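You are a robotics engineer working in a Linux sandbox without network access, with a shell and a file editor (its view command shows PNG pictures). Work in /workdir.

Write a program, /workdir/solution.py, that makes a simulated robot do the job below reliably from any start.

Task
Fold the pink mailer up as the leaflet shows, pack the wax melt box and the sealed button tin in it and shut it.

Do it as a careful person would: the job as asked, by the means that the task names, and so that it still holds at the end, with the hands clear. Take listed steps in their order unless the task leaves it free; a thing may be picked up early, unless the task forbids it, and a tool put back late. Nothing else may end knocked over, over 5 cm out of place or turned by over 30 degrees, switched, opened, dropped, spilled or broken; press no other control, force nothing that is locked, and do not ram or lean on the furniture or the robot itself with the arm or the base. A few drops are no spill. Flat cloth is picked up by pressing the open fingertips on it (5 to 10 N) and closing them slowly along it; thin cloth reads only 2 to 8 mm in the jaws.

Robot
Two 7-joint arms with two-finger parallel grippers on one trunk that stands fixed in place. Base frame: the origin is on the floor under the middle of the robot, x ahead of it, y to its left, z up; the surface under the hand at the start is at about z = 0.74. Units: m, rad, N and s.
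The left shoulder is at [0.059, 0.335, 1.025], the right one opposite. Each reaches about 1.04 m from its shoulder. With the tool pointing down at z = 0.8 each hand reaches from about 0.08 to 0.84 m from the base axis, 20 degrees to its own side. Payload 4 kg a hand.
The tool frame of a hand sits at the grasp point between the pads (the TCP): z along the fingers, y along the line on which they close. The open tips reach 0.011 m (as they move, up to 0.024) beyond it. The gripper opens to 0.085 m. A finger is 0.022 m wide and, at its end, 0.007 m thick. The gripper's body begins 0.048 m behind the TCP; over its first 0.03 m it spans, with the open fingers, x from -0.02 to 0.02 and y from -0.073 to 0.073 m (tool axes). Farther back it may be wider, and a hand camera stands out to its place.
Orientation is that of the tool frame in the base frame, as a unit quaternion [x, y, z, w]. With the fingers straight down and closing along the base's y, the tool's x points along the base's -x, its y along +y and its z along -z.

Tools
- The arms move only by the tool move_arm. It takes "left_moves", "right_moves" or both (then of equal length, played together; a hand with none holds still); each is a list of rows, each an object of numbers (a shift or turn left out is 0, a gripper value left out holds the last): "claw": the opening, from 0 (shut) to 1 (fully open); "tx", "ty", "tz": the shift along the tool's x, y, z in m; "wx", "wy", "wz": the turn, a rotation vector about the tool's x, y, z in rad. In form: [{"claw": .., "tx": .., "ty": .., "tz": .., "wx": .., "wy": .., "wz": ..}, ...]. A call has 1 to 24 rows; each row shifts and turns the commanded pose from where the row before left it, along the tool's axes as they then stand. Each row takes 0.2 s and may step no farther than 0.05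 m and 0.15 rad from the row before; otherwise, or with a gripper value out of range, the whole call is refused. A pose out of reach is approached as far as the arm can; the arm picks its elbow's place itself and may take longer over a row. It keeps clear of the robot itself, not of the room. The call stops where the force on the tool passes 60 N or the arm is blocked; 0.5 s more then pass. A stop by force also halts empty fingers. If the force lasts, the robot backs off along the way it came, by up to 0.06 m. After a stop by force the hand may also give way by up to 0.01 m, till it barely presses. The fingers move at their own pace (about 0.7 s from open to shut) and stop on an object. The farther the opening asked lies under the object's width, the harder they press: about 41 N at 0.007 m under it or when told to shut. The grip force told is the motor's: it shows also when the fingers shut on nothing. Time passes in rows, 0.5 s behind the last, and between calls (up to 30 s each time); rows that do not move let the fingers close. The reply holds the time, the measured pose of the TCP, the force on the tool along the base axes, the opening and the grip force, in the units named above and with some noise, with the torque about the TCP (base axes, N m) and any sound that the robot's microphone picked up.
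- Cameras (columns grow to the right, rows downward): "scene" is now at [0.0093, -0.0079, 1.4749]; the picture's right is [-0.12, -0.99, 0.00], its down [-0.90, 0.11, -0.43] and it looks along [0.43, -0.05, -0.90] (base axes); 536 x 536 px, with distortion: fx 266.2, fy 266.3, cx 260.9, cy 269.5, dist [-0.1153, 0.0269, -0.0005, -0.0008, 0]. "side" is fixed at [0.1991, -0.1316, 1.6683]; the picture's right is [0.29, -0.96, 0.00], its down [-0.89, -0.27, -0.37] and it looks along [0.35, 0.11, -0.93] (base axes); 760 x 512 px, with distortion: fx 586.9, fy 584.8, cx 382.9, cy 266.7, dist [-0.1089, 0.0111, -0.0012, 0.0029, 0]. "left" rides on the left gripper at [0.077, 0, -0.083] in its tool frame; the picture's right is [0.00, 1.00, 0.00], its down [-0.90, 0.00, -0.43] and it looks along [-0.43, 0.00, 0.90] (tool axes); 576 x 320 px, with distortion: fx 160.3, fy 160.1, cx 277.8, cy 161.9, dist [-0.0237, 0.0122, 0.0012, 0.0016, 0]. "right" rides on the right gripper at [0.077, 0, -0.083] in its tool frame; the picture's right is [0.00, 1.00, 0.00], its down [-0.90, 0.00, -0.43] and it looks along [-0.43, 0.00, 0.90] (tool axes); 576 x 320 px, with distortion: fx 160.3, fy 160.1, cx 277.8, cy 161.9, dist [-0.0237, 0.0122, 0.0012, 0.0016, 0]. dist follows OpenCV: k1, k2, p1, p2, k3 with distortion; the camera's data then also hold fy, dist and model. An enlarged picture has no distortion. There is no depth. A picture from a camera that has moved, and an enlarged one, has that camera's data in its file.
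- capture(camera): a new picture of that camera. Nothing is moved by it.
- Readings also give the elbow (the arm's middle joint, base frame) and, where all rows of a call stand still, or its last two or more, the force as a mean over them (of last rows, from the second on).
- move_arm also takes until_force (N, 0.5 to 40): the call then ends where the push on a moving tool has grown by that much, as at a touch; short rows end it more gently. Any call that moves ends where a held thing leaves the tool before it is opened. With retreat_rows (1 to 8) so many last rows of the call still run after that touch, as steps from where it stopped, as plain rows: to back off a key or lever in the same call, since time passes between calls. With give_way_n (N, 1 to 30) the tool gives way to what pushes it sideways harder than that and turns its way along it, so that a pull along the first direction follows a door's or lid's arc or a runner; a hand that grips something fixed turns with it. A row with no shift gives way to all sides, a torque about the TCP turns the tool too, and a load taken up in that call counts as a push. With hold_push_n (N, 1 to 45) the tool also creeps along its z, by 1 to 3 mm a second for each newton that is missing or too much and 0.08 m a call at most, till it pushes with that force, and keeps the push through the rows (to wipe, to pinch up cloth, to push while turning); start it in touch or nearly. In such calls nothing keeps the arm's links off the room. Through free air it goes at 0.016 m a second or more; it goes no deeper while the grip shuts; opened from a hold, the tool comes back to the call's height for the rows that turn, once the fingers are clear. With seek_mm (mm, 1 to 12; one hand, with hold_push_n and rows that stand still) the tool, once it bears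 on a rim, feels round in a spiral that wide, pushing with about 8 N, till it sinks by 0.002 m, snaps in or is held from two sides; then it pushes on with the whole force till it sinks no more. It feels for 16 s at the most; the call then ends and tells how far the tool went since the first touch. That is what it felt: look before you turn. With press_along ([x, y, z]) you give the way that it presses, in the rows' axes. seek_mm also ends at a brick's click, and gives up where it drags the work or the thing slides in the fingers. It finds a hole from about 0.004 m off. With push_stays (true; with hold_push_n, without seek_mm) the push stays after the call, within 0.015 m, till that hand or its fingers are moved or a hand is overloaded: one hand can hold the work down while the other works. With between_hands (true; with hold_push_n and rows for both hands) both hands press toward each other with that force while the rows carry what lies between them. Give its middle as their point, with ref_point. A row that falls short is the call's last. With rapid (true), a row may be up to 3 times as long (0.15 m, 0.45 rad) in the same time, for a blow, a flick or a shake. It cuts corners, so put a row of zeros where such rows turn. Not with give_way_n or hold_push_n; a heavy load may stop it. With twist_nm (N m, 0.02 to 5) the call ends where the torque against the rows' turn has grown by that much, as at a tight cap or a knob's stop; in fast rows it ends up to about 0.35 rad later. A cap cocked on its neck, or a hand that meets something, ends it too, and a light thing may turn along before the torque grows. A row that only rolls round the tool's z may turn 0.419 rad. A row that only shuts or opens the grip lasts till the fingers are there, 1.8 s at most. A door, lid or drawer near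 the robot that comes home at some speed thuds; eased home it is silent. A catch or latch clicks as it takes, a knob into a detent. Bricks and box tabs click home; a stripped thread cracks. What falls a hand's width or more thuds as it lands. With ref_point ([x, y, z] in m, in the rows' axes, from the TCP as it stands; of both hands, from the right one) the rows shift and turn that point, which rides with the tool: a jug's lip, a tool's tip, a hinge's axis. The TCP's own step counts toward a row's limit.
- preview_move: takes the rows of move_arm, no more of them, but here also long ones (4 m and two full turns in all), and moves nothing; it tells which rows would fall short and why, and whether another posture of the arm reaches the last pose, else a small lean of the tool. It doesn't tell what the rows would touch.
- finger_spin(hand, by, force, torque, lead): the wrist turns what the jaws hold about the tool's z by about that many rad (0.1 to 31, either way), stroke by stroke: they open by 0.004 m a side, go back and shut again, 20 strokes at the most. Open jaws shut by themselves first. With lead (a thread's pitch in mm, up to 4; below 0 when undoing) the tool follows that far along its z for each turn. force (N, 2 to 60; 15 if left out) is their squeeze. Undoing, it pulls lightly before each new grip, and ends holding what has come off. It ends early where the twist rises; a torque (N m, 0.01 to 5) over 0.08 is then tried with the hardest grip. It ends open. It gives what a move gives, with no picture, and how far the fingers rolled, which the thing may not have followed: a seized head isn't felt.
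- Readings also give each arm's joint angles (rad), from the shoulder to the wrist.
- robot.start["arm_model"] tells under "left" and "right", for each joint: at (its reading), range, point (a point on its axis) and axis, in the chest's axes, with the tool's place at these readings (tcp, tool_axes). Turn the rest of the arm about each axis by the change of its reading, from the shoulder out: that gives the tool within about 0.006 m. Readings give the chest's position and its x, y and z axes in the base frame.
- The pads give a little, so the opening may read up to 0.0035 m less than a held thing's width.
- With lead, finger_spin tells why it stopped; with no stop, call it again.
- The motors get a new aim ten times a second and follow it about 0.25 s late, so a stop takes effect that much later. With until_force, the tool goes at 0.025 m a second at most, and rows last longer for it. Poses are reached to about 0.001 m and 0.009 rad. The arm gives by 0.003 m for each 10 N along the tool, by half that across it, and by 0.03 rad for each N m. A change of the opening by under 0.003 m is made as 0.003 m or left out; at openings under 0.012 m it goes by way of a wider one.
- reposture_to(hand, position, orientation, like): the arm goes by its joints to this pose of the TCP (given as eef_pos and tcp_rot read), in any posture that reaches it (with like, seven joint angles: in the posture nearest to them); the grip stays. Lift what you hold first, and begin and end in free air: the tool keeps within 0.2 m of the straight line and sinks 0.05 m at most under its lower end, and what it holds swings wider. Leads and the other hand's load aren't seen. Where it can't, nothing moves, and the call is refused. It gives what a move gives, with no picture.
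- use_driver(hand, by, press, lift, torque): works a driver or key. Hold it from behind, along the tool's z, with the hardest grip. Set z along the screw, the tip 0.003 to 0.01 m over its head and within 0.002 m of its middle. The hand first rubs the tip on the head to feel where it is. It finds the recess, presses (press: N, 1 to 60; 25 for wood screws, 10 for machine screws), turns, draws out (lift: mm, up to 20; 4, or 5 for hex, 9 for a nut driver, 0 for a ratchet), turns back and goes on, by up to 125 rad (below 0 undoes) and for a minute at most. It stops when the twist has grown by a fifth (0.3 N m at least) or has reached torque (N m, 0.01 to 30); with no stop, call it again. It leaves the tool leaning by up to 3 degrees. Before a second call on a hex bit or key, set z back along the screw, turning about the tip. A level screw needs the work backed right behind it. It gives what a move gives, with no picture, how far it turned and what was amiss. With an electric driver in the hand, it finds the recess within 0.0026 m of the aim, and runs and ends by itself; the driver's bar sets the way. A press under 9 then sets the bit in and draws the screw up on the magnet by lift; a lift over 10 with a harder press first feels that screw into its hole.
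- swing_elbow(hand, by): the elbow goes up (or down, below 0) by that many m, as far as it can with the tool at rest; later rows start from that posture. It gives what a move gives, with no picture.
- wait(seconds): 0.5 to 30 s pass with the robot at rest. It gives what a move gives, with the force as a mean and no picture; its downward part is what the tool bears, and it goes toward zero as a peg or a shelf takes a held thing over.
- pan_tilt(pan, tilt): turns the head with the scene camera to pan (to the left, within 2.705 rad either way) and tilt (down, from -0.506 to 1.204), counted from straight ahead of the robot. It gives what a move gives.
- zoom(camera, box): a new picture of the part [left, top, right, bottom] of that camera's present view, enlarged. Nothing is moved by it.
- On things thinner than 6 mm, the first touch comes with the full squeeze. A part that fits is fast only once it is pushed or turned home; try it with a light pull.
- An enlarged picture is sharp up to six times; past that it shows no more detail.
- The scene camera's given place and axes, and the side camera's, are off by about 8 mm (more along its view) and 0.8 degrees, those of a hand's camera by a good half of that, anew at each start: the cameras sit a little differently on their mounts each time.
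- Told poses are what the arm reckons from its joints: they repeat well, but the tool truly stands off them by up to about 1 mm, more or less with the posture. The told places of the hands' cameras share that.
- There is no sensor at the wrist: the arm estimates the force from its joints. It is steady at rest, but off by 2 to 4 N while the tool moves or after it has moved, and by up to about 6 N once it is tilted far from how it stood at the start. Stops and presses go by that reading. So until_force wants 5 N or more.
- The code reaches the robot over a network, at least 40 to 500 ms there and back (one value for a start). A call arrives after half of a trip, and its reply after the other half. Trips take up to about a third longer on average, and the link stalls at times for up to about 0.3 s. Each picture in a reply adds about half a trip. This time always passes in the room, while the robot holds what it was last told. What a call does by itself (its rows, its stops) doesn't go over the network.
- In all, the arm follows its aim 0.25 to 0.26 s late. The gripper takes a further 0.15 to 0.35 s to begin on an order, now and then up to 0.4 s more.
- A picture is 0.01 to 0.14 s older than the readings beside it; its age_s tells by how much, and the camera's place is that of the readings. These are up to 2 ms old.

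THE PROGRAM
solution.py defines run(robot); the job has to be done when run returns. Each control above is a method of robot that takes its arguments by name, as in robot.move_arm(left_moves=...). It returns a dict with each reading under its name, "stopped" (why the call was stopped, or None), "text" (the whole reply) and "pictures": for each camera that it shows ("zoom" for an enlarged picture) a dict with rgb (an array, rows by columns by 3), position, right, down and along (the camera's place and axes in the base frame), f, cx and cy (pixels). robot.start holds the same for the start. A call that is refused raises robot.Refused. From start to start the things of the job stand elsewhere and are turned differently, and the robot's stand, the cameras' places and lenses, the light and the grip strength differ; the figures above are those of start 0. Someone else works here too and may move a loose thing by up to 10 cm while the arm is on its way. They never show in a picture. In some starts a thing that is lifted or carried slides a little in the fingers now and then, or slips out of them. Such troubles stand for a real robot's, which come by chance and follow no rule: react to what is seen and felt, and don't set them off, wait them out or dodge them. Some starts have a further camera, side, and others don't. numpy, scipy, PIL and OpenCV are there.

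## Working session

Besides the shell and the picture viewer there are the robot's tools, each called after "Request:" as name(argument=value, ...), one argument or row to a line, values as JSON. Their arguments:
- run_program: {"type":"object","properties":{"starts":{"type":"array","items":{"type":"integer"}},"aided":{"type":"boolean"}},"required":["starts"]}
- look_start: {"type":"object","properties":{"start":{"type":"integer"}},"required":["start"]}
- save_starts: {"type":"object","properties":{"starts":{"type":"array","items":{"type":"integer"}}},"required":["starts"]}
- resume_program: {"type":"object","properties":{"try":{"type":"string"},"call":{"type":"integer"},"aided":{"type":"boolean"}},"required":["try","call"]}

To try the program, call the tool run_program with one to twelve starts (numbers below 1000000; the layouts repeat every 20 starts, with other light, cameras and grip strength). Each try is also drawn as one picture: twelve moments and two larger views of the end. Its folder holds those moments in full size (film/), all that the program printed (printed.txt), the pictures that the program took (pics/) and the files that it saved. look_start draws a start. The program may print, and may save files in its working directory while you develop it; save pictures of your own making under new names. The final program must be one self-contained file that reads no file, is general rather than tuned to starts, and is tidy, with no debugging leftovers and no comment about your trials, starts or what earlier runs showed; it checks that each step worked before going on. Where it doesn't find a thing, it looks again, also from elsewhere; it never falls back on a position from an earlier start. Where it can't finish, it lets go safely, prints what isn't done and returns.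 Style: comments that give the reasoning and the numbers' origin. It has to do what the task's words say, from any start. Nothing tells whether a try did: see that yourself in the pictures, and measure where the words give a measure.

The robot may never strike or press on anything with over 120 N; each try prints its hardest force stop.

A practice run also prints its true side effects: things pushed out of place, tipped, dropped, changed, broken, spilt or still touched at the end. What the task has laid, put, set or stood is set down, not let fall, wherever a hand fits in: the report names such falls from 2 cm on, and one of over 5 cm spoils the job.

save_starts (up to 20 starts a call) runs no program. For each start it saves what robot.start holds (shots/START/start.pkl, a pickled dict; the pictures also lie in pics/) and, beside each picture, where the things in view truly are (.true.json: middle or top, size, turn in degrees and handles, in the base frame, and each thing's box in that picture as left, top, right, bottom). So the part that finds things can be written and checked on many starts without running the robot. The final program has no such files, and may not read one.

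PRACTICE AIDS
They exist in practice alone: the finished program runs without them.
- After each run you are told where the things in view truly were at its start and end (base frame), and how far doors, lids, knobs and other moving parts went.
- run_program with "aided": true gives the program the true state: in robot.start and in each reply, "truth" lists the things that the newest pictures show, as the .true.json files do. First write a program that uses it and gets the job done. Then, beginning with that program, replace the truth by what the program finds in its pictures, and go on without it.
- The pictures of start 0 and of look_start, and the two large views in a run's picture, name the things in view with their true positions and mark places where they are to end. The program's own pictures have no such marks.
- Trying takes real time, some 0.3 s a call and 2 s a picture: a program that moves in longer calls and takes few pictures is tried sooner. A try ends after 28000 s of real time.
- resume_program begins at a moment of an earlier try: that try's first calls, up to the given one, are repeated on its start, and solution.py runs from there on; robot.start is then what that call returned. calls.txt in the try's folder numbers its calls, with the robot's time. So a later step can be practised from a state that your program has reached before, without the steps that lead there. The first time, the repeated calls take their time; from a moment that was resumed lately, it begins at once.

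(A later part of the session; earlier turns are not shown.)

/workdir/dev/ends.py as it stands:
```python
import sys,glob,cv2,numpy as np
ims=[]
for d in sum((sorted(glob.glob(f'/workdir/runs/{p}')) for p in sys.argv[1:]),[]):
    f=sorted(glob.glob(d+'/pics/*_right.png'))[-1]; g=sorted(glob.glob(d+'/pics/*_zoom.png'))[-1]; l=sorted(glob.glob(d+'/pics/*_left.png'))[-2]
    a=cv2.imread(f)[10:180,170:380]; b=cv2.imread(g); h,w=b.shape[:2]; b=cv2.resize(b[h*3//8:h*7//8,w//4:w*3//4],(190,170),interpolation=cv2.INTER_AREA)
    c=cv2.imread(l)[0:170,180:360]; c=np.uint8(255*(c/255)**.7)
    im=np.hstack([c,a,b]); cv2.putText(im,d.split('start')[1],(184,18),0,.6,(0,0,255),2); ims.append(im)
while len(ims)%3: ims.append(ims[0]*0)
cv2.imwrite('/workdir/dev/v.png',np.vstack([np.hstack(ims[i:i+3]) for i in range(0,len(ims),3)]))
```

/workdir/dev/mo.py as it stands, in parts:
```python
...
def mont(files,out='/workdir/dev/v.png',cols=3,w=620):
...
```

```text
truly, parts that move: pink mailer right inner wall turns from 90 (shut) to 0 (open) degrees: 0 at the start, 0 to 106.1 on the way, 86.4 at the end; pink mailer right wall top turns from 90 (shut) to 0 (open) degrees: 0 at the start, 0 to 99.5 on the way, 92.9 at the end; pink mailer left inner wall turns from 90 (shut) to 0 (open) degrees: 0 at the start, 0 to 99.5 on the way, 86.5 at the end; pink mailer left wall top turns from 90 (shut) to 0 (open) degrees: 0 at the start, 0 to 99.3 on the way, 92.9 at the end; pink mailer left outer wall turns from 90 (shut) to 0 (open) degrees: -0 at the start, -1.6 to 90.4 on the way, 89.6 at the end; pink mailer right outer wall turns from 90 (shut) to 0 (open) degrees: -0 at the start, -0 to 90.4 on the way, 89.6 at the end; pink mailer right back ear turns from 90 (shut) to 0 (open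) degrees: 0 at the start, -73.4 to 170.2 on the way, 89.5 at the end; pink mailer left front ear turns from 90 (shut) to 0 (open) degrees: -0 at the start, -6.5 to 170.2 on the way, 89.5 at the end
The mailer is folded, packed and shut.

start 41616: the program ran to its end; ended at 921 s after 421 calls; force stops 0; side effects: none; picture: runs/079_start41616/film.png
truly, at the start (base frame, m): pink mailer middle [0.39, 0.067, 0.741], turned -102.0 degrees; wax melt box middle [0.455, 0.369, 0.748], turned 107.0 degrees; pink mailer inside top [0.394, 0.066, 0.743], turned -102.0 degrees; sealed button tin middle [0.501, -0.154, 0.748], turned 51.0 degrees; pink mailer right lid wing middle [0.532, -0.072, 0.741], turned to 0.0 degrees (shut 90.0, open 0.0); pink mailer right back ear middle [0.448, -0.061, 0.741], turned to 0.0 degrees (shut 90.0, open 0.0); pink mailer lid middle [0.554, 0.032, 0.741], turned to -0.0 degrees (shut 90.0, open 0.0); pink mailer tuck flap middle [0.632, 0.015, 0.741], turned to -0.0 degrees (shut 90.0, open 0.0); pink mailer right wall top middle [0.356, -0.091, 0.741], turned to 0.0 degrees (shut 90.0, open 0.0); pink mailer back wall middle [0.473, 0.049, 0.741], turned to -0.0 degrees (shut 90.0, open 0.0); pink mailer right outer wall middle [0.363, -0.056, 0.741], turned to -0.0 degrees (shut 90.0, open 0.0); pink mailer right inner wall middle [0.348, -0.125, 0.741], turned to 0.0 degrees (shut 90.0, open 0.0); pink mailer left inner wall middle [0.431, 0.26, 0.741], turned to 0.0 degrees (shut 90.0, open 0.0); pink mailer left wall top middle [0.424, 0.226, 0.741], turned to 0.0 degrees (shut 90.0, open 0.0); pink mailer left outer wall middle [0.416, 0.19, 0.741], turned to -0.0 degrees (shut 90.0, open 0.0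); brass v letter middle [0.54, -0.377, 0.754], turned -90.0 degrees
truly, at the end (base frame, m): pink mailer middle [0.455, 0.0, 0.741], turned -90.0 degrees; wax melt box middle [0.454, 0.041, 0.751], turned 0.0 degrees; pink mailer inside top [0.459, 0.0, 0.743], turned -90.0 degrees; sealed button tin middle [0.455, -0.019, 0.751], turned 134.0 degrees; brass v letter middle [0.54, -0.377, 0.754], turned -90.0 degrees; brass k letter middle [0.54, -0.427, 0.754], turned -90.0 degrees; corrugated card layer middle [0.379, 0.562, 0.754], turned -90.0 degrees; ribbed drying rack middle [0.421, 0.562, 0.746], turned -90.0 degrees; blue daisy blotter middle [0.462, 0.562, 0.754], turned -90.0 degrees; pink viola blotter middle [0.296, 0.562, 0.754], turned -90.0 degrees; brass diamond ornament middle [0.606, -0.377, 0.754], turned -90.0 degrees; brass e letter middle [0.606, -0.427, 0.754], turned -90.0 degrees; corrugated card layer middle [0.545, 0.562, 0.754], turned -90.0 degrees; pink mailer right wall top middle [0.455, -0.091, 0.806], turned to 93.0 degrees (shut 90.0, open 0.0); pink mailer left wall top middle [0.456, 0.09, 0.806], turned to 90.9 degrees (shut 90.0, open 0.0); green type tray middle [0.625, -0.402, 0.744], turned -90.0 degrees
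truly, parts that move: pink mailer right lid wing turns from 90 (shut) to 0 (open) degrees: 0 at the start, -5.9 to 172 on the way, 91.9 at the end; pink mailer right back ear turns from 90 (shut) to 0 (open) degrees: 0 at the start, -69.3 to 168.9 on the way, 89.5 at the end; pink mailer lid turns from 90 (shut) to 0 (open) degrees: -0 at the start, -58.3 to 91.4 on the way, 91.4 at the end; pink mailer tuck flap turns from 90 (shut) to 0 (open) degrees: -0 at the start, -0 to 121 on the way, 88.2 at the end; pink mailer right wall top turns from 90 (shut) to 0 (open) degrees: 0 at the start, -0.7 to 99.5 on the way, 93 at the end; pink mailer back wall turns from 90 (shut) to 0 (open) degrees: -0 at the start, -0.4 to 159.6 on the way, 91.1 at the end; pink mailer right outer wall turns from 90 (shut) to 0 (open) degrees: -0 at the start, -0.1 to 90.4 on the way, 89.6 at the end; pink mailer right inner wall turns from 90 (shut) to 0 (open) degrees: 0 at the start, -1.1 to 100.1 on the way, 86.4 at the end
lay the blank out: the blank does not follow the fingers
The mailer is folded, packed and shut.

start 41717: the program ran to its end; ended at 717 s after 345 calls; force stops 0; side effects: none; picture: runs/079_start41717/film.png
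truly, at the start (base frame, m): pink mailer middle [0.437, 0.087, 0.741], turned -67.0 degrees; wax melt box middle [0.661, 0.339, 0.748], turned -176.0 degrees; pink mailer inside top [0.441, 0.088, 0.743], turned -67.0 degrees; sealed button tin middle [0.482, -0.255, 0.748], turned -166.0 degrees; pink mailer left lid wing middle [0.551, 0.25, 0.741], turned to 0.0 degrees (shut 90.0, open 0.0); pink mailer left back ear middle [0.47, 0.224, 0.741], turned to 0.0 degrees (shut 90.0, open 0.0); pink mailer lid middle [0.592, 0.152, 0.741], turned to -0.0 degrees (shut 90.0, open 0.0); pink mailer left outer wall middle [0.388, 0.203, 0.741], turned to -0.0 degrees (shut 90.0, open 0.0); pink mailer back wall middle [0.515, 0.12, 0.741], turned to -0.0 degrees (shut 90.0, open 0.0); pink mailer left wall top middle [0.374, 0.236, 0.741], turned to 0.0 degrees (shut 90.0, open 0.0); pink mailer left inner wall middle [0.36, 0.269, 0.741], turned to 0.0 degrees (shut 90.0, open 0.0); pink mailer tuck flap middle [0.666, 0.183, 0.741], turned to -0.0 degrees (shut 90.0, open 0.0); pink mailer right inner wall middle [0.513, -0.095, 0.741], turned to 0.0 degrees (shut 90.0, open 0.0); pink mailer right wall top middle [0.5, -0.062, 0.741], turned to 0.0 degrees (shut 90.0, open 0.0); pink mailer right front ear middle [0.404, -0.05, 0.741], turned to -0.0 degrees (shut 90.0, open 0.0); pink mailer right outer wall middle [0.486, -0.029, 0.741], turned to -0.0 degrees (shut 90.0, open 0.0)
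truly, at the end (base frame, m): pink mailer middle [0.455, -0.014, 0.741], turned -91.0 degrees; wax melt box middle [0.456, 0.027, 0.751], turned 0.0 degrees; pink mailer inside top [0.459, -0.014, 0.743], turned -91.0 degrees; sealed button tin middle [0.449, -0.038, 0.751], turned -159.0 degrees; pink viola blotter middle [0.396, 0.512, 0.754], turned -90.0 degrees; corrugated card layer middle [0.479, 0.512, 0.754], turned -90.0 degrees; ribbed drying rack middle [0.521, 0.512, 0.746], turned -90.0 degrees; blue daisy blotter middle [0.562, 0.512, 0.754], turned -90.0 degrees; pink mailer right wall top middle [0.454, -0.104, 0.806], turned to 91.8 degrees (shut 90.0, open 0.0); brass v letter middle [0.64, -0.427, 0.754], turned -90.0 degrees; pink mailer right front ear middle [0.424, -0.103, 0.773], turned to 89.5 degrees (shut 90.0, open 0.0); pink mailer right outer wall middle [0.454, -0.107, 0.774], turned to 89.6 degrees (shut 90.0, open 0.0); pink mailer left wall top middle [0.456, 0.077, 0.806], turned to 92.4 degrees (shut 90.0, open 0.0); pink mailer right lid wing middle [0.456, -0.095, 0.78], turned to 91.6 degrees (shut 90.0, open 0.0); pink mailer right inner wall middle [0.454, -0.1, 0.774], turned to 87.6 degrees (shut 90.0, open 0.0); brass k letter middle [0.64, -0.477, 0.754], turned -90.0 degrees
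truly, parts that move: pink mailer left lid wing turns from 90 (shut) to 0 (open) degrees: 0 at the start, 0 to 170.6 on the way, 89.4 at the end; pink mailer left back ear turns from 90 (shut) to 0 (open) degrees: 0 at the start, -36.1 to 167.1 on the way, 89.5 at the end; pink mailer lid turns from 90 (shut) to 0 (open) degrees: -0 at the start, -57.1 to 91.4 on the way, 91.4 at the end; pink mailer left outer wall turns from 90 (shut) to 0 (open) degrees: -0 at the start, -0 to 90.4 on the way, 89.6 at the end; pink mailer back wall turns from 90 (shut) to 0 (open) degrees: -0 at the start, -0.4 to 159.2 on the way, 91.2 at the end; pink mailer left wall top turns from 90 (shut) to 0 (open) degrees: 0 at the start, 0 to 99.3 on the way, 92.4 at the end; pink mailer left inner wall turns from 90 (shut) to 0 (open) degrees: 0 at the start, 0 to 99.3 on the way, 87 at the end; pink mailer tuck flap turns from 90 (shut) to 0 (open) degrees: -0 at the start, -0 to 121.7 on the way, 88.2 at the end
The mailer is folded, packed and shut.

start 41809: the program ran to its end; ended at 724 s after 364 calls; force stops 0; side effects: none; picture: runs/079_start41809/film.png
truly, at the start (base frame, m): pink mailer middle [0.468, -0.027, 0.741], turned 39.0 degrees; wax melt box middle [0.608, 0.234, 0.748], turned 159.0 degrees; pink mailer inside top [0.465, -0.024, 0.743], turned 39.0 degrees; sealed button tin middle [0.584, -0.243, 0.748], turned -40.0 degrees; pink mailer right lid wing middle [0.443, 0.17, 0.741], turned to 0.0 degrees (shut 90.0, open 0.0); pink mailer right back ear middle [0.503, 0.109, 0.741], turned to 0.0 degrees (shut 90.0, open 0.0); pink mailer left front ear middle [0.433, -0.163, 0.741], turned to -0.0 degrees (shut 90.0, open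 0.0); pink mailer front wall middle [0.522, -0.093, 0.741], turned to 0.0 degrees (shut 90.0, open 0.0); pink mailer right inner wall middle [0.621, 0.098, 0.741], turned to 0.0 degrees (shut 90.0, open 0.0); pink mailer right wall top middle [0.593, 0.075, 0.741], turned to 0.0 degrees (shut 90.0, open 0.0); pink mailer lid middle [0.361, 0.103, 0.741], turned to -0.0 degrees (shut 90.0, open 0.0); pink mailer right outer wall middle [0.566, 0.053, 0.741], turned to -0.0 degrees (shut 90.0, open 0.0); pink mailer left outer wall middle [0.37, -0.107, 0.741], turned to -0.0 degrees (shut 90.0, open 0.0); pink mailer tuck flap middle [0.311, 0.165, 0.741], turned to -0.0 degrees (shut 90.0, open 0.0); pink mailer back wall middle [0.414, 0.039, 0.741], turned to -0.0 degrees (shut 90.0, open 0.0); pink mailer left wall top middle [0.343, -0.13, 0.741], turned to 0.0 degrees (shut 90.0, open 0.0)
truly, at the end (base frame, m): pink mailer middle [0.454, 0.001, 0.741], turned -90.0 degrees; wax melt box middle [0.458, 0.042, 0.751], turned 1.0 degrees; pink mailer inside top [0.458, 0.001, 0.743], turned -90.0 degrees; sealed button tin middle [0.453, -0.018, 0.751], turned -27.0 degrees; corrugated card layer middle [0.379, 0.462, 0.754], turned -90.0 degrees; ribbed drying rack middle [0.421, 0.462, 0.746], turned -90.0 degrees; blue daisy blotter middle [0.462, 0.462, 0.754], turned -90.0 degrees; pink viola blotter middle [0.296, 0.462, 0.754], turned -90.0 degrees; corrugated card layer middle [0.545, 0.462, 0.754], turned -90.0 degrees; brass v letter middle [0.54, -0.477, 0.754], turned -90.0 degrees; brass k letter middle [0.54, -0.527, 0.754], turned -90.0 degrees; brass diamond ornament middle [0.606, -0.477, 0.754], turned -90.0 degrees; pink mailer left wall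 top middle [0.454, 0.092, 0.806], turned to 93.0 degrees (shut 90.0, open 0.0); pink mailer right wall top middle [0.454, -0.089, 0.807], turned to 90.1 degrees (shut 90.0, open 0.0); brass e letter middle [0.606, -0.527, 0.754], turned -90.0 degrees; brass wing nut middle [0.548, 0.598, 0.757], turned -90.0 degrees
truly, parts that move: pink mailer right lid wing turns from 90 (shut) to 0 (open) degrees: 0 at the start, -5 to 172 on the way, 90.9 at the end; pink mailer right back ear turns from 90 (shut) to 0 (open) degrees: 0 at the start, -76.5 to 172 on the way, 89.5 at the end; pink mailer left front ear turns from 90 (shut) to 0 (open) degrees: -0 at the start, -6.5 to 169.4 on the way, 89.5 at the end; pink mailer front wall turns from 90 (shut) to 0 (open) degrees: 0 at the start, 0 to 138 on the way, 89.2 at the end; pink mailer right inner wall turns from 90 (shut) to 0 (open) degrees: 0 at the start, 0 to 108.9 on the way, 89.3 at the end; pink mailer right wall top turns from 90 (shut) to 0 (open) degrees: 0 at the start, 0 to 99.3 on the way, 90.1 at the end; pink mailer lid turns from 90 (shut) to 0 (open) degrees: -0 at the start, -60.8 to 91.4 on the way, 91.4 at the end; pink mailer right outer wall turns from 90 (shut) to 0 (open) degrees: -0 at the start, -0 to 90.4 on the way, 89.6 at the end
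The mailer is folded, packed and shut.

start 41905: the program ran to its end; ended at 761 s after 340 calls; force stops 0; side effects: none; picture: runs/079_start41905/film.png
truly, at the start (base frame, m): pink mailer middle [0.453, -0.127, 0.741], turned -40.0 degrees; wax melt box middle [0.513, 0.176, 0.748], turned -124.0 degrees; pink mailer inside top [0.455, -0.124, 0.743], turned -40.0 degrees; sealed button tin middle [0.731, -0.321, 0.748], turned -84.0 degrees; pink mailer left lid wing middle [0.48, 0.069, 0.741], turned to 0.0 degrees (shut 90.0, open 0.0); pink mailer tuck flap middle [0.613, 0.062, 0.741], turned to -0.0 degrees (shut 90.0, open 0.0); pink mailer lid middle [0.561, 0.001, 0.741], turned to -0.0 degrees (shut 90.0, open 0.0); pink mailer right front ear middle [0.485, -0.264, 0.741], turned to -0.0 degrees (shut 90.0, open 0.0); pink mailer left back ear middle [0.42, 0.009, 0.741], turned to 0.0 degrees (shut 90.0, open 0.0); pink mailer back wall middle [0.508, -0.062, 0.741], turned to -0.0 degrees (shut 90.0, open 0.0); pink mailer right wall top middle [0.577, -0.232, 0.741], turned to 0.0 degrees (shut 90.0, open 0.0); pink mailer right lid wing middle [0.642, -0.067, 0.741], turned to 0.0 degrees (shut 90.0, open 0.0); pink mailer right inner wall middle [0.603, -0.255, 0.741], turned to 0.0 degrees (shut 90.0, open 0.0); pink mailer right outer wall middle [0.549, -0.209, 0.741], turned to -0.0 degrees (shut 90.0, open 0.0); pink mailer front wall middle [0.398, -0.192, 0.741], turned to 0.0 degrees (shut 90.0, open 0.0); mailer leaflet middle [0.797, -0.029, 0.873], turned -91.0 degrees
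truly, at the end (base frame, m): pink mailer middle [0.452, 0.0, 0.741], turned -89.0 degrees; wax melt box middle [0.451, 0.04, 0.751], turned -179.0 degrees; pink mailer inside top [0.456, 0.0, 0.743], turned -89.0 degrees; sealed button tin middle [0.45, -0.021, 0.751], turned -55.0 degrees; corrugated card layer middle [0.379, 0.362, 0.754], turned -90.0 degrees; ribbed drying rack middle [0.421, 0.362, 0.746], turned -90.0 degrees; blue daisy blotter middle [0.462, 0.362, 0.754], turned -90.0 degrees; pink viola blotter middle [0.296, 0.362, 0.754], turned -90.0 degrees; corrugated card layer middle [0.545, 0.362, 0.754], turned -90.0 degrees; brass wing nut middle [0.548, 0.498, 0.757], turned -90.0 degrees; flower press base middle [0.442, 0.57, 0.772], turned -90.0 degrees; steel washer middle [0.548, 0.545, 0.756], turned -90.0 degrees; pink mailer left wall top middle [0.451, 0.09, 0.806], turned to 92.0 degrees (shut 90.0, open 0.0); pink mailer right wall top middle [0.453, -0.091, 0.806], turned to 92.9 degrees (shut 90.0, open 0.0); brass v letter middle [0.54, -0.577, 0.754], turned -90.0 degrees; hardware block middle [0.548, 0.57, 0.747], turned -90.0 degrees
truly, parts that move: pink mailer left lid wing turns from 90 (shut) to 0 (open) degrees: 0 at the start, 0 to 172 on the way, 91.5 at the end; pink mailer tuck flap turns from 90 (shut) to 0 (open) degrees: -0 at the start, -0.3 to 117.7 on the way, 88.2 at the end; pink mailer lid turns from 90 (shut) to 0 (open) degrees: -0 at the start, -59 to 91.5 on the way, 91.4 at the end; pink mailer right front ear turns from 90 (shut) to 0 (open) degrees: -0 at the start, -6.4 to 170.9 on the way, 89.5 at the end; pink mailer left back ear turns from 90 (shut) to 0 (open) degrees: 0 at the start, -39.8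 to 169 on the way, 89.5 at the end; pink mailer back wall turns from 90 (shut) to 0 (open) degrees: -0 at the start, -0.5 to 160.4 on the way, 91.1 at the end; pink mailer right wall top turns from 90 (shut) to 0 (open) degrees: 0 at the start, -0.1 to 99.4 on the way, 92.9 at the end; pink mailer right lid wing turns from 90 (shut) to 0 (open) degrees: 0 at the start, -4.7 to 172 on the way, 93.8 at the end
The mailer is folded, packed and shut.

start 42013: the program ran to its end; ended at 759 s after 355 calls; force stops 0; side effects: none; picture: runs/079_start42013/film.png
truly, at the start (base frame, m): pink mailer middle [0.371, -0.053, 0.741], turned -114.0 degrees; wax melt box middle [0.56, 0.224, 0.748], turned -100.0 degrees; pink mailer inside top [0.375, -0.055, 0.743], turned -114.0 degrees; sealed button tin middle [0.518, -0.305, 0.748], turned 82.0 degrees; pink mailer right lid wing middle [0.482, -0.218, 0.741], turned to 0.0 degrees (shut 90.0, open 0.0); brass v letter middle [0.54, -0.527, 0.754], turned -90.0 degrees; pink mailer left inner wall middle [0.451, 0.127, 0.741], turned to 0.0 degrees (shut 90.0, open 0.0); pink mailer left wall top middle [0.437, 0.095, 0.741], turned to 0.0 degrees (shut 90.0, open 0.0); pink mailer left outer wall middle [0.423, 0.062, 0.741], turned to -0.0 degrees (shut 90.0, open 0.0); brass diamond ornament middle [0.606, -0.527, 0.754], turned -90.0 degrees; pink mailer left back ear middle [0.494, 0.016, 0.741], turned to 0.0 degrees (shut 90.0, open 0.0); pink mailer left front ear middle [0.341, 0.084, 0.741], turned to -0.0 degrees (shut 90.0, open 0.0); pink mailer right back ear middle [0.402, -0.19, 0.741], turned to 0.0 degrees (shut 90.0, open 0.0); brass k letter middle [0.54, -0.577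, 0.754], turned -90.0 degrees; brass t letter middle [0.672, -0.527, 0.754], turned -90.0 degrees; pink mailer tuck flap middle [0.598, -0.154, 0.741], turned to -0.0 degrees (shut 90.0, open 0.0)
truly, at the end (base frame, m): pink mailer middle [0.454, 0.002, 0.741], turned -90.0 degrees; wax melt box middle [0.453, 0.043, 0.751], turned -179.0 degrees; pink mailer inside top [0.458, 0.002, 0.743], turned -90.0 degrees; sealed button tin middle [0.453, -0.017, 0.751], turned 100.0 degrees; corrugated card layer middle [0.379, 0.412, 0.754], turned -90.0 degrees; ribbed drying rack middle [0.42, 0.412, 0.746], turned -90.0 degrees; blue daisy blotter middle [0.462, 0.412, 0.754], turned -90.0 degrees; pink viola blotter middle [0.296, 0.412, 0.754], turned -90.0 degrees; corrugated card layer middle [0.545, 0.412, 0.754], turned -90.0 degrees; brass v letter middle [0.54, -0.527, 0.754], turned -90.0 degrees; brass wing nut middle [0.548, 0.548, 0.757], turned -90.0 degrees; pink mailer left wall top middle [0.454, 0.092, 0.806], turned to 92.9 degrees (shut 90.0, open 0.0); brass k letter middle [0.54, -0.577, 0.754], turned -90.0 degrees; pink mailer right wall top middle [0.455, -0.088, 0.806], turned to 92.9 degrees (shut 90.0, open 0.0); flower press base middle [0.442, 0.62, 0.772], turned -90.0 degrees; brass diamond ornament middle [0.606, -0.527, 0.754], turned -90.0 degrees
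truly, parts that move: pink mailer right lid wing turns from 90 (shut) to 0 (open) degrees: 0 at the start, -5.4 to 172 on the way, 93.7 at the end; pink mailer left inner wall turns from 90 (shut) to 0 (open) degrees: 0 at the start, 0 to 110.5 on the way, 86.4 at the end; pink mailer left wall top turns from 90 (shut) to 0 (open) degrees: 0 at the start, 0 to 99.6 on the way, 92.9 at the end; pink mailer left outer wall turns from 90 (shut) to 0 (open) degrees: -0 at the start, -0.1 to 90.4 on the way, 89.6 at the end; pink mailer left back ear turns from 90 (shut) to 0 (open) degrees: 0 at the start, -39.9 to 169.6 on the way, 89.5 at the end; pink mailer left front ear turns from 90 (shut) to 0 (open) degrees: -0 at the start, -3.1 to 169.9 on the way, 89.5 at the end; pink mailer right back ear turns from 90 (shut) to 0 (open) degrees: 0 at the start, -72.3 to 166.6 on the way, 89.5 at the end; pink mailer tuck flap turns from 90 (shut) to 0 (open) degrees: -0 at the start, -0.6 to 118.8 on the way, 88.2 at the end
The mailer is folded, packed and shut.

start 42104: the program ran to its end; ended at 828 s after 358 calls; force stops 0; side effects: none; picture: runs/079_start42104/film.png
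truly, at the start (base frame, m): pink mailer middle [0.476, 0.083, 0.741], turned -75.0 degrees; wax melt box middle [0.698, 0.323, 0.748], turned 172.0 degrees; pink mailer inside top [0.48, 0.084, 0.743], turned -75.0 degrees; sealed button tin middle [0.749, -0.236, 0.748], turned -143.0 degrees; flower press base middle [0.542, 0.67, 0.772], turned -90.0 degrees; pink mailer right front ear middle [0.425, -0.049, 0.741], turned to -0.0 degrees (shut 90.0, open 0.0); pink mailer right inner wall middle [0.528, -0.107, 0.741], turned to 0.0 degrees (shut 90.0, open 0.0); pink viola blotter middle [0.396, 0.462, 0.754], turned -90.0 degrees; pink mailer right wall top middle [0.519, -0.073, 0.741], turned to 0.0 degrees (shut 90.0, open 0.0); pink mailer right outer wall middle [0.509, -0.039, 0.741], turned to -0.0 degrees (shut 90.0, open 0.0); corrugated card layer middle [0.479, 0.462, 0.754], turned -90.0 degrees; corrugated card layer middle [0.562, 0.878, 0.754], turned -90.0 degrees; ribbed drying rack middle [0.521, 0.462, 0.746], turned -90.0 degrees; steel washer middle [0.648, 0.645, 0.756], turned -90.0 degrees; pink mailer right back ear middle [0.586, -0.004, 0.741], turned to 0.0 degrees (shut 90.0, open 0.0); pink mailer front wall middle [0.394, 0.06, 0.741], turned to 0.0 degrees (shut 90.0, open 0.0)
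truly, at the end (base frame, m): pink mailer middle [0.455, 0.0, 0.741], turned -90.0 degrees; wax melt box middle [0.453, 0.04, 0.751], turned 0.0 degrees; pink mailer inside top [0.459, 0.0, 0.743], turned -90.0 degrees; sealed button tin middle [0.457, -0.02, 0.751], turned -102.0 degrees; pink viola blotter middle [0.396, 0.462, 0.754], turned -90.0 degrees; corrugated card layer middle [0.479, 0.462, 0.754], turned -90.0 degrees; ribbed drying rack middle [0.521, 0.462, 0.746], turned -90.0 degrees; blue daisy blotter middle [0.562, 0.462, 0.754], turned -90.0 degrees; pink mailer left wall top middle [0.455, 0.09, 0.806], turned to 92.8 degrees (shut 90.0, open 0.0); pink mailer right wall top middle [0.455, -0.09, 0.806], turned to 92.9 degrees (shut 90.0, open 0.0); brass v letter middle [0.64, -0.477, 0.754], turned -90.0 degrees; corrugated card layer middle [0.645, 0.462, 0.754], turned -90.0 degrees; pink mailer left front ear middle [0.425, 0.09, 0.773], turned to 89.5 degrees (shut 90.0, open 0.0); pink mailer right front ear middle [0.425, -0.09, 0.773], turned to 89.5 degrees (shut 90.0, open 0.0); pink mailer left outer wall middle [0.455, 0.093, 0.774], turned to 89.6 degrees (shut 90.0, open 0.0); pink mailer right outer wall middle [0.455, -0.094, 0.774], turned to 89.6 degrees (shut 90.0, open 0.0)
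truly, parts that move: pink mailer right front ear turns from 90 (shut) to 0 (open) degrees: -0 at the start, -2.6 to 166.7 on the way, 89.5 at the end; pink mailer right inner wall turns from 90 (shut) to 0 (open) degrees: 0 at the start, 0 to 110.5 on the way, 86.4 at the end; pink mailer right wall top turns from 90 (shut) to 0 (open) degrees: 0 at the start, 0 to 99.5 on the way, 92.9 at the end; pink mailer right outer wall turns from 90 (shut) to 0 (open) degrees: -0 at the start, -0 to 90.4 on the way, 89.6 at the end; pink mailer right back ear turns from 90 (shut) to 0 (open) degrees: 0 at the start, -69.3 to 172 on the way, 89.5 at the end; pink mailer front wall turns from 90 (shut) to 0 (open) degrees: 0 at the start, 0 to 135.8 on the way, 89.2 at the end; pink mailer left inner wall turns from 90 (shut) to 0 (open) degrees: 0 at the start, 0 to 108.8 on the way, 86.5 at the end; pink mailer left wall top turns from 90 (shut) to 0 (open) degrees: 0 at the start, 0 to 99.2 on the way, 92.8 at the end
pack the button tin: it slipped out of the fingers
The mailer is folded, packed and shut.
```

```bash
cd /workdir && python3 dev/ends.py '079_*' && ls runs/079_start41616 runs/079_start41616/pics | head -80; sed -n 1,130p runs/079_start41616/calls.txt | cut -c1-150
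```

```text
runs/079_start41616:
calls.txt
film
film.png
pics
printed.txt
solution.py

runs/079_start41616/pics:
000_left.json
000_left.png
000_right.json
000_right.png
000_scene.json
000_scene.png
000_side.json
000_side.png
005_scene.json
005_scene.png
006_zoom.json
006_zoom.png
008_right.json
008_right.png
011_right.json
011_right.png
013_right.json
013_right.png
019_left.json
019_left.png
022_left.json
022_left.png
024_left.json
024_left.png
029_zoom.json
029_zoom.png
030_zoom.json
030_zoom.png
031_zoom.json
031_zoom.png
032_zoom.json
032_zoom.png
035_right.json
035_right.png
037_right.json
037_right.png
050_zoom.json
050_zoom.png
053_zoom.json
053_zoom.png
060_zoom.json
060_zoom.png
062_zoom.json
062_zoom.png
068_zoom.json
068_zoom.png
070_zoom.json
070_zoom.png
076_zoom.json
076_zoom.png
079_zoom.json
079_zoom.png
084_zoom.json
084_zoom.png
087_zoom.json
087_zoom.png
092_zoom.json
092_zoom.png
095_zoom.json
095_zoom.png
100_zoom.json
100_zoom.png
103_zoom.json
103_zoom.png
108_zoom.json
108_zoom.png
111_zoom.json
111_zoom.png
116_zoom.json
116_zoom.png
119_zoom.json
1 4.1 s reposture_to
2 18.4 s reposture_to
3 19.9 s pan_tilt
4 20.3 s capture
5 21.5 s zoom
6 24.4 s move_arm
7 24.7 s capture
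8 28.4 s move_arm
9 28.8 s capture
10 32.5 s move_arm
11 32.9 s capture
12 36.3 s move_arm
13 43.4 s reposture_to
14 45.6 s move_arm
15 46.1 s capture
16 49.8 s move_arm
17 50.1 s capture
18 53.8 s move_arm
19 54.1 s capture
20 56.8 s move_arm
21 63.0 s reposture_to
22 63.4 s zoom
23 66.8 s zoom
24 67.5 s zoom
25 68.1 s zoom
26 71.0 s move_arm
27 71.4 s capture
28 72.8 s move_arm
29 73.2 s capture
30 74.5 s move_arm
31 76.4 s move_arm
32 78.2 s move_arm
33 79.9 s move_arm
34 81.0 s move_arm
35 82.5 s move_arm
36 84.5 s move_arm
37 86.8 s move_arm
38 89.2 s move_arm
39 89.6 s zoom
40 93.3 s move_arm
41 93.6 s zoom
42 95.4 s move_arm
43 96.6 s move_arm
44 99.4 s move_arm
45 101.0 s move_arm
46 101.4 s zoom
47 103.6 s move_arm
48 103.9 s zoom
49 105.6 s move_arm
50 106.8 s move_arm
51 108.1 s move_arm
52 109.7 s move_arm
53 110.0 s zoom
54 111.8 s move_arm
55 112.3 s zoom
56 114.1 s move_arm
57 115.3 s move_arm
58 116.7 s move_arm
59 118.5 s move_arm
60 118.8 s zoom
61 120.7 s move_arm
62 121.0 s zoom
63 122.5 s move_arm
64 123.8 s move_arm
65 125.0 s move_arm
66 126.7 s move_arm
67 127.0 s zoom
68 128.9 s move_arm
69 129.3 s zoom
70 130.9 s move_arm
71 132.2 s move_arm
72 133.4 s move_arm
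73 135.1 s move_arm
74 135.5 s zoom
75 137.5 s move_arm
76 137.9 s zoom
77 139.6 s move_arm
78 140.8 s move_arm
79 142.2 s move_arm
80 144.0 s move_arm
81 144.4 s zoom
82 146.4 s move_arm
83 146.8 s zoom
84 148.6 s move_arm
85 149.8 s move_arm
86 151.1 s move_arm
87 153.0 s move_arm
88 153.3 s zoom
89 155.2 s move_arm
90 155.5 s zoom
91 157.1 s move_arm
92 158.3 s move_arm
93 159.6 s move_arm
94 161.2 s move_arm
95 161.6 s zoom
96 163.5 s move_arm
97 163.8 s zoom
98 165.5 s move_arm
99 166.8 s move_arm
100 168.2 s move_arm
101 169.8 s move_arm
102 170.1 s zoom
103 171.9 s move_arm
104 172.3 s zoom
105 174.0 s move_arm
106 175.3 s move_arm
107 176.7 s move_arm
108 178.3 s move_arm
109 178.7 s zoom
110 180.6 s move_arm
111 181.0 s zoom
112 182.7 s move_arm
113 183.9 s move_arm
114 185.3 s move_arm
115 186.9 s move_arm
116 187.3 s zoom
117 189.3 s move_arm
118 190.5 s move_arm
119 191.7 s move_arm
120 193.1 s move_arm
121 194.4 s move_arm
122 195.4 s move_arm
123 197.4 s move_arm
124 200.0 s reposture_to
125 202.0 s reposture_to
126 202.3 s zoom
127 203.0 s zoom
128 205.7 s move_arm
129 206.0 s zoom
130 207.8 s move_arm
```

View /workdir/dev/v.png

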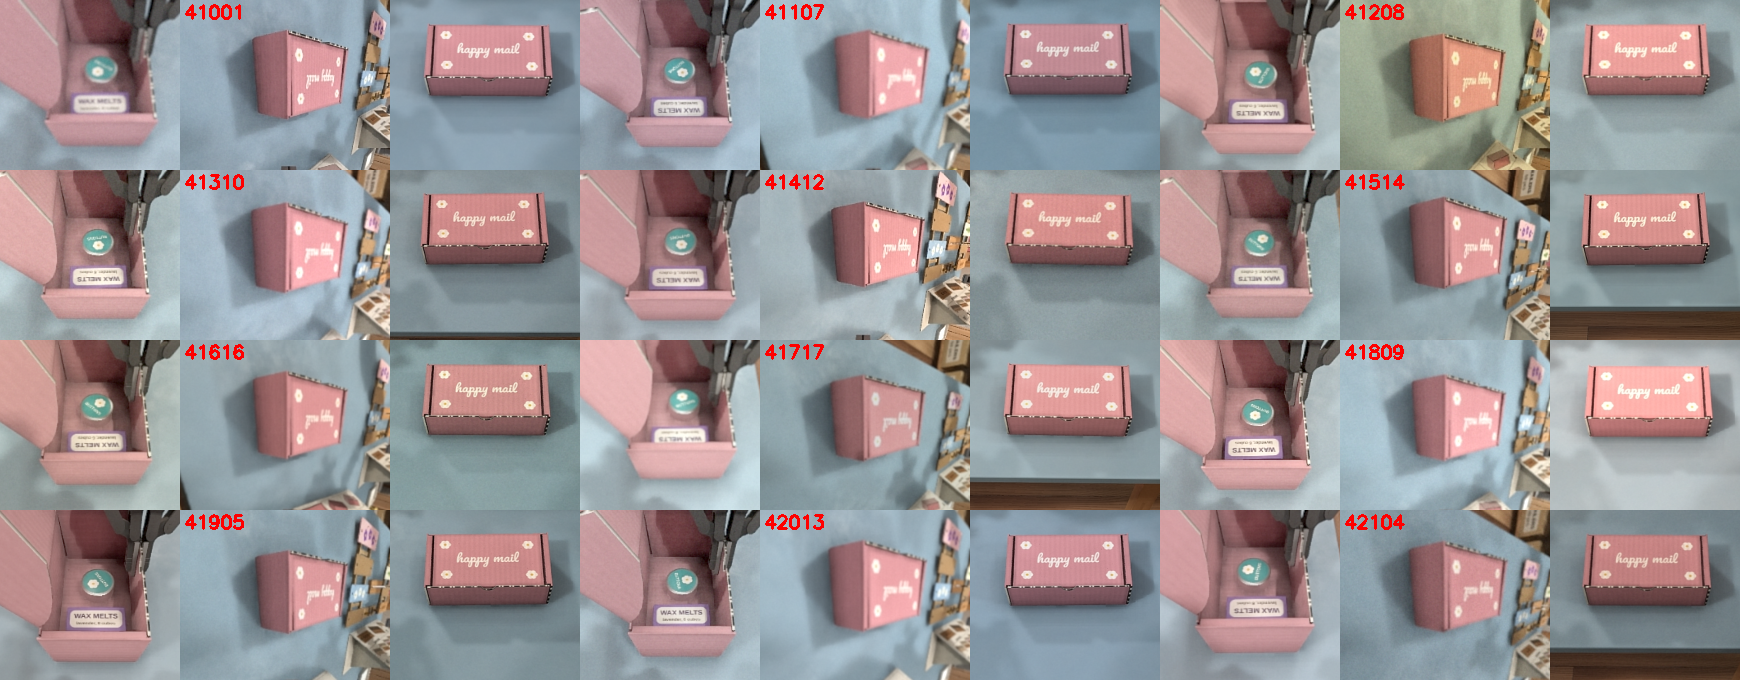

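```bash
cd /workdir && cat dev/mo.py; cat dev/mk.py; cat dev/probe.py; sed -n 130,175p runs/079_start41616/calls.txt; ls runs/079_start41616/pics/*zoom.png | head -50 | xargs -n1 basename | tr '\n' ' '
```

```text
from PIL import Image
def mont(files,out='/workdir/dev/v.png',cols=3,w=620):
    ims=[Image.open(f).convert('RGB') for f in files]
    ims=[i.resize((w,int(i.height*w/i.width))) for i in ims]
    rows=[ims[i:i+cols] for i in range(0,len(ims),cols)]
    H=sum(max(i.height for i in r) for r in rows)
    M=Image.new('RGB',(w*cols,H)); y=0
    for r in rows:
        for k,i in enumerate(r): M.paste(i,(k*w,y))
        y+=max(i.height for i in r)
    M.save(out)
"""mk.py final | [trust=1] [last=N | n=STEPS] [state=RUN:STEP,RUN:STEP] [watch=A[,B]] [once=1]"""
import sys,glob
o=dict(a.split('=') if '=' in a else (a,1) for a in sys.argv[1:])
s=''.join(open(f).read() for f in sorted(glob.glob('/workdir/src/*.py')))
if 'final' not in o:
    st={}
    for x in filter(None,o.get('state','').split(',')):
        run,i=x.split(':'); d='/workdir/runs/'+(run.replace('_','_start') if 'start' not in run else run)
        l=[l for l in open(d+'/log.txt') if l.startswith(i+' ') or l.startswith('end')][0]; print(d,l.strip())
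        st[float(l.split()[-1][:-1])]=open(f'{d}/state_{i}.txt').read()
    assert len(st)==len(list(filter(None,o.get('state','').split(','))))
    s+=open('/workdir/dev/dbg.py').read().replace('__TRUST__',o.get('trust','0')).replace('__STATE__',repr(st)).replace('__LAST__',o.get('last','None')).replace('__N__',o.get('n','None')).replace('__WATCH__','['+o.get('watch','')+']').replace('__TRIES__',o.get('once','0'))
if 'hook' in o: s+=open('/workdir/dev/'+o['hook']+'.py').read()
open('/workdir/solution.py','w').write(s); compile(s,'s','exec')
"""probe.py 'mk args' 'code': run code after restoring the state"""
import sys,subprocess
subprocess.run(['python3','/workdir/dev/mk.py',*sys.argv[1].split()])
s=open('/workdir/solution.py').read()
code=''.join('    '+l+'\n' for l in sys.argv[2].strip('\n').split('\n'))
k="    for i,(title,step) in list(enumerate(j.steps()))"
assert k in s
s=s.replace(k,"    STEP[0]='probe'; STEPN[0]=first\n"+code+"    return\n"+k)
open('/workdir/solution.py','w').write(s); compile(s,'s','exec')
130 207.8 s move_arm
131 209.0 s move_arm
132 210.4 s move_arm
133 212.1 s move_arm
134 212.4 s zoom
135 214.8 s move_arm
136 217.0 s reposture_to
137 219.1 s reposture_to
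138 224.7 s move_arm
139 225.1 s zoom
140 225.7 s capture
141 226.3 s capture
142 229.9 s move_arm
143 231.3 s move_arm
144 233.3 s move_arm
145 234.3 s move_arm
146 235.3 s move_arm
147 236.6 s move_arm
148 238.2 s move_arm
149 243.7 s move_arm
150 247.3 s move_arm
151 248.9 s move_arm
152 253.2 s move_arm
153 256.6 s move_arm
154 259.0 s move_arm
155 261.4 s move_arm
156 261.9 s zoom
157 262.5 s capture
158 266.8 s move_arm
159 274.8 s reposture_to
160 280.5 s move_arm
161 282.9 s move_arm
162 283.3 s zoom
163 283.9 s capture
164 285.8 s move_arm
165 287.9 s move_arm
166 289.2 s move_arm
167 290.9 s move_arm
168 293.2 s reposture_to
169 299.0 s move_arm
170 301.4 s move_arm
171 303.4 s move_arm
172 305.1 s move_arm
173 306.9 s move_arm
174 312.5 s move_arm
175 313.6 s move_arm
006_zoom.png 029_zoom.png 030_zoom.png 031_zoom.png 032_zoom.png 050_zoom.png 053_zoom.png 060_zoom.png 062_zoom.png 068_zoom.png 070_zoom.png 076_zoom.png 079_zoom.png 084_zoom.png 087_zoom.png 092_zoom.png 095_zoom.png 100_zoom.png 103_zoom.png 108_zoom.png 111_zoom.png 116_zoom.png 119_zoom.png 124_zoom.png 126_zoom.png 132_zoom.png 134_zoom.png 140_zoom.png 151_zoom.png 152_zoom.png 155_zoom.png 160_zoom.png 166_zoom.png 186_zoom.png 193_zoom.png 220_zoom.png 236_zoom.png 261_zoom.png 294_zoom.png 333_zoom.png 343_zoom.png 344_zoom.png 358_zoom.png 368_zoom.png 374_zoom.png 375_zoom.png 390_zoom.png 396_zoom.png 405_zoom.png 422_zoom.png 
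```

```bash
cd /workdir && python3 -c "
import sys; sys.path.insert(0,'dev')
from mo import mont
d='runs/079_start41616/pics/'
mont([d+f'{i:03d}_zoom.png' for i in (30,50,60,62,68,70,76,84,92,140,152,160)],cols=4,w=440)
"
```

```text
(no output)
```

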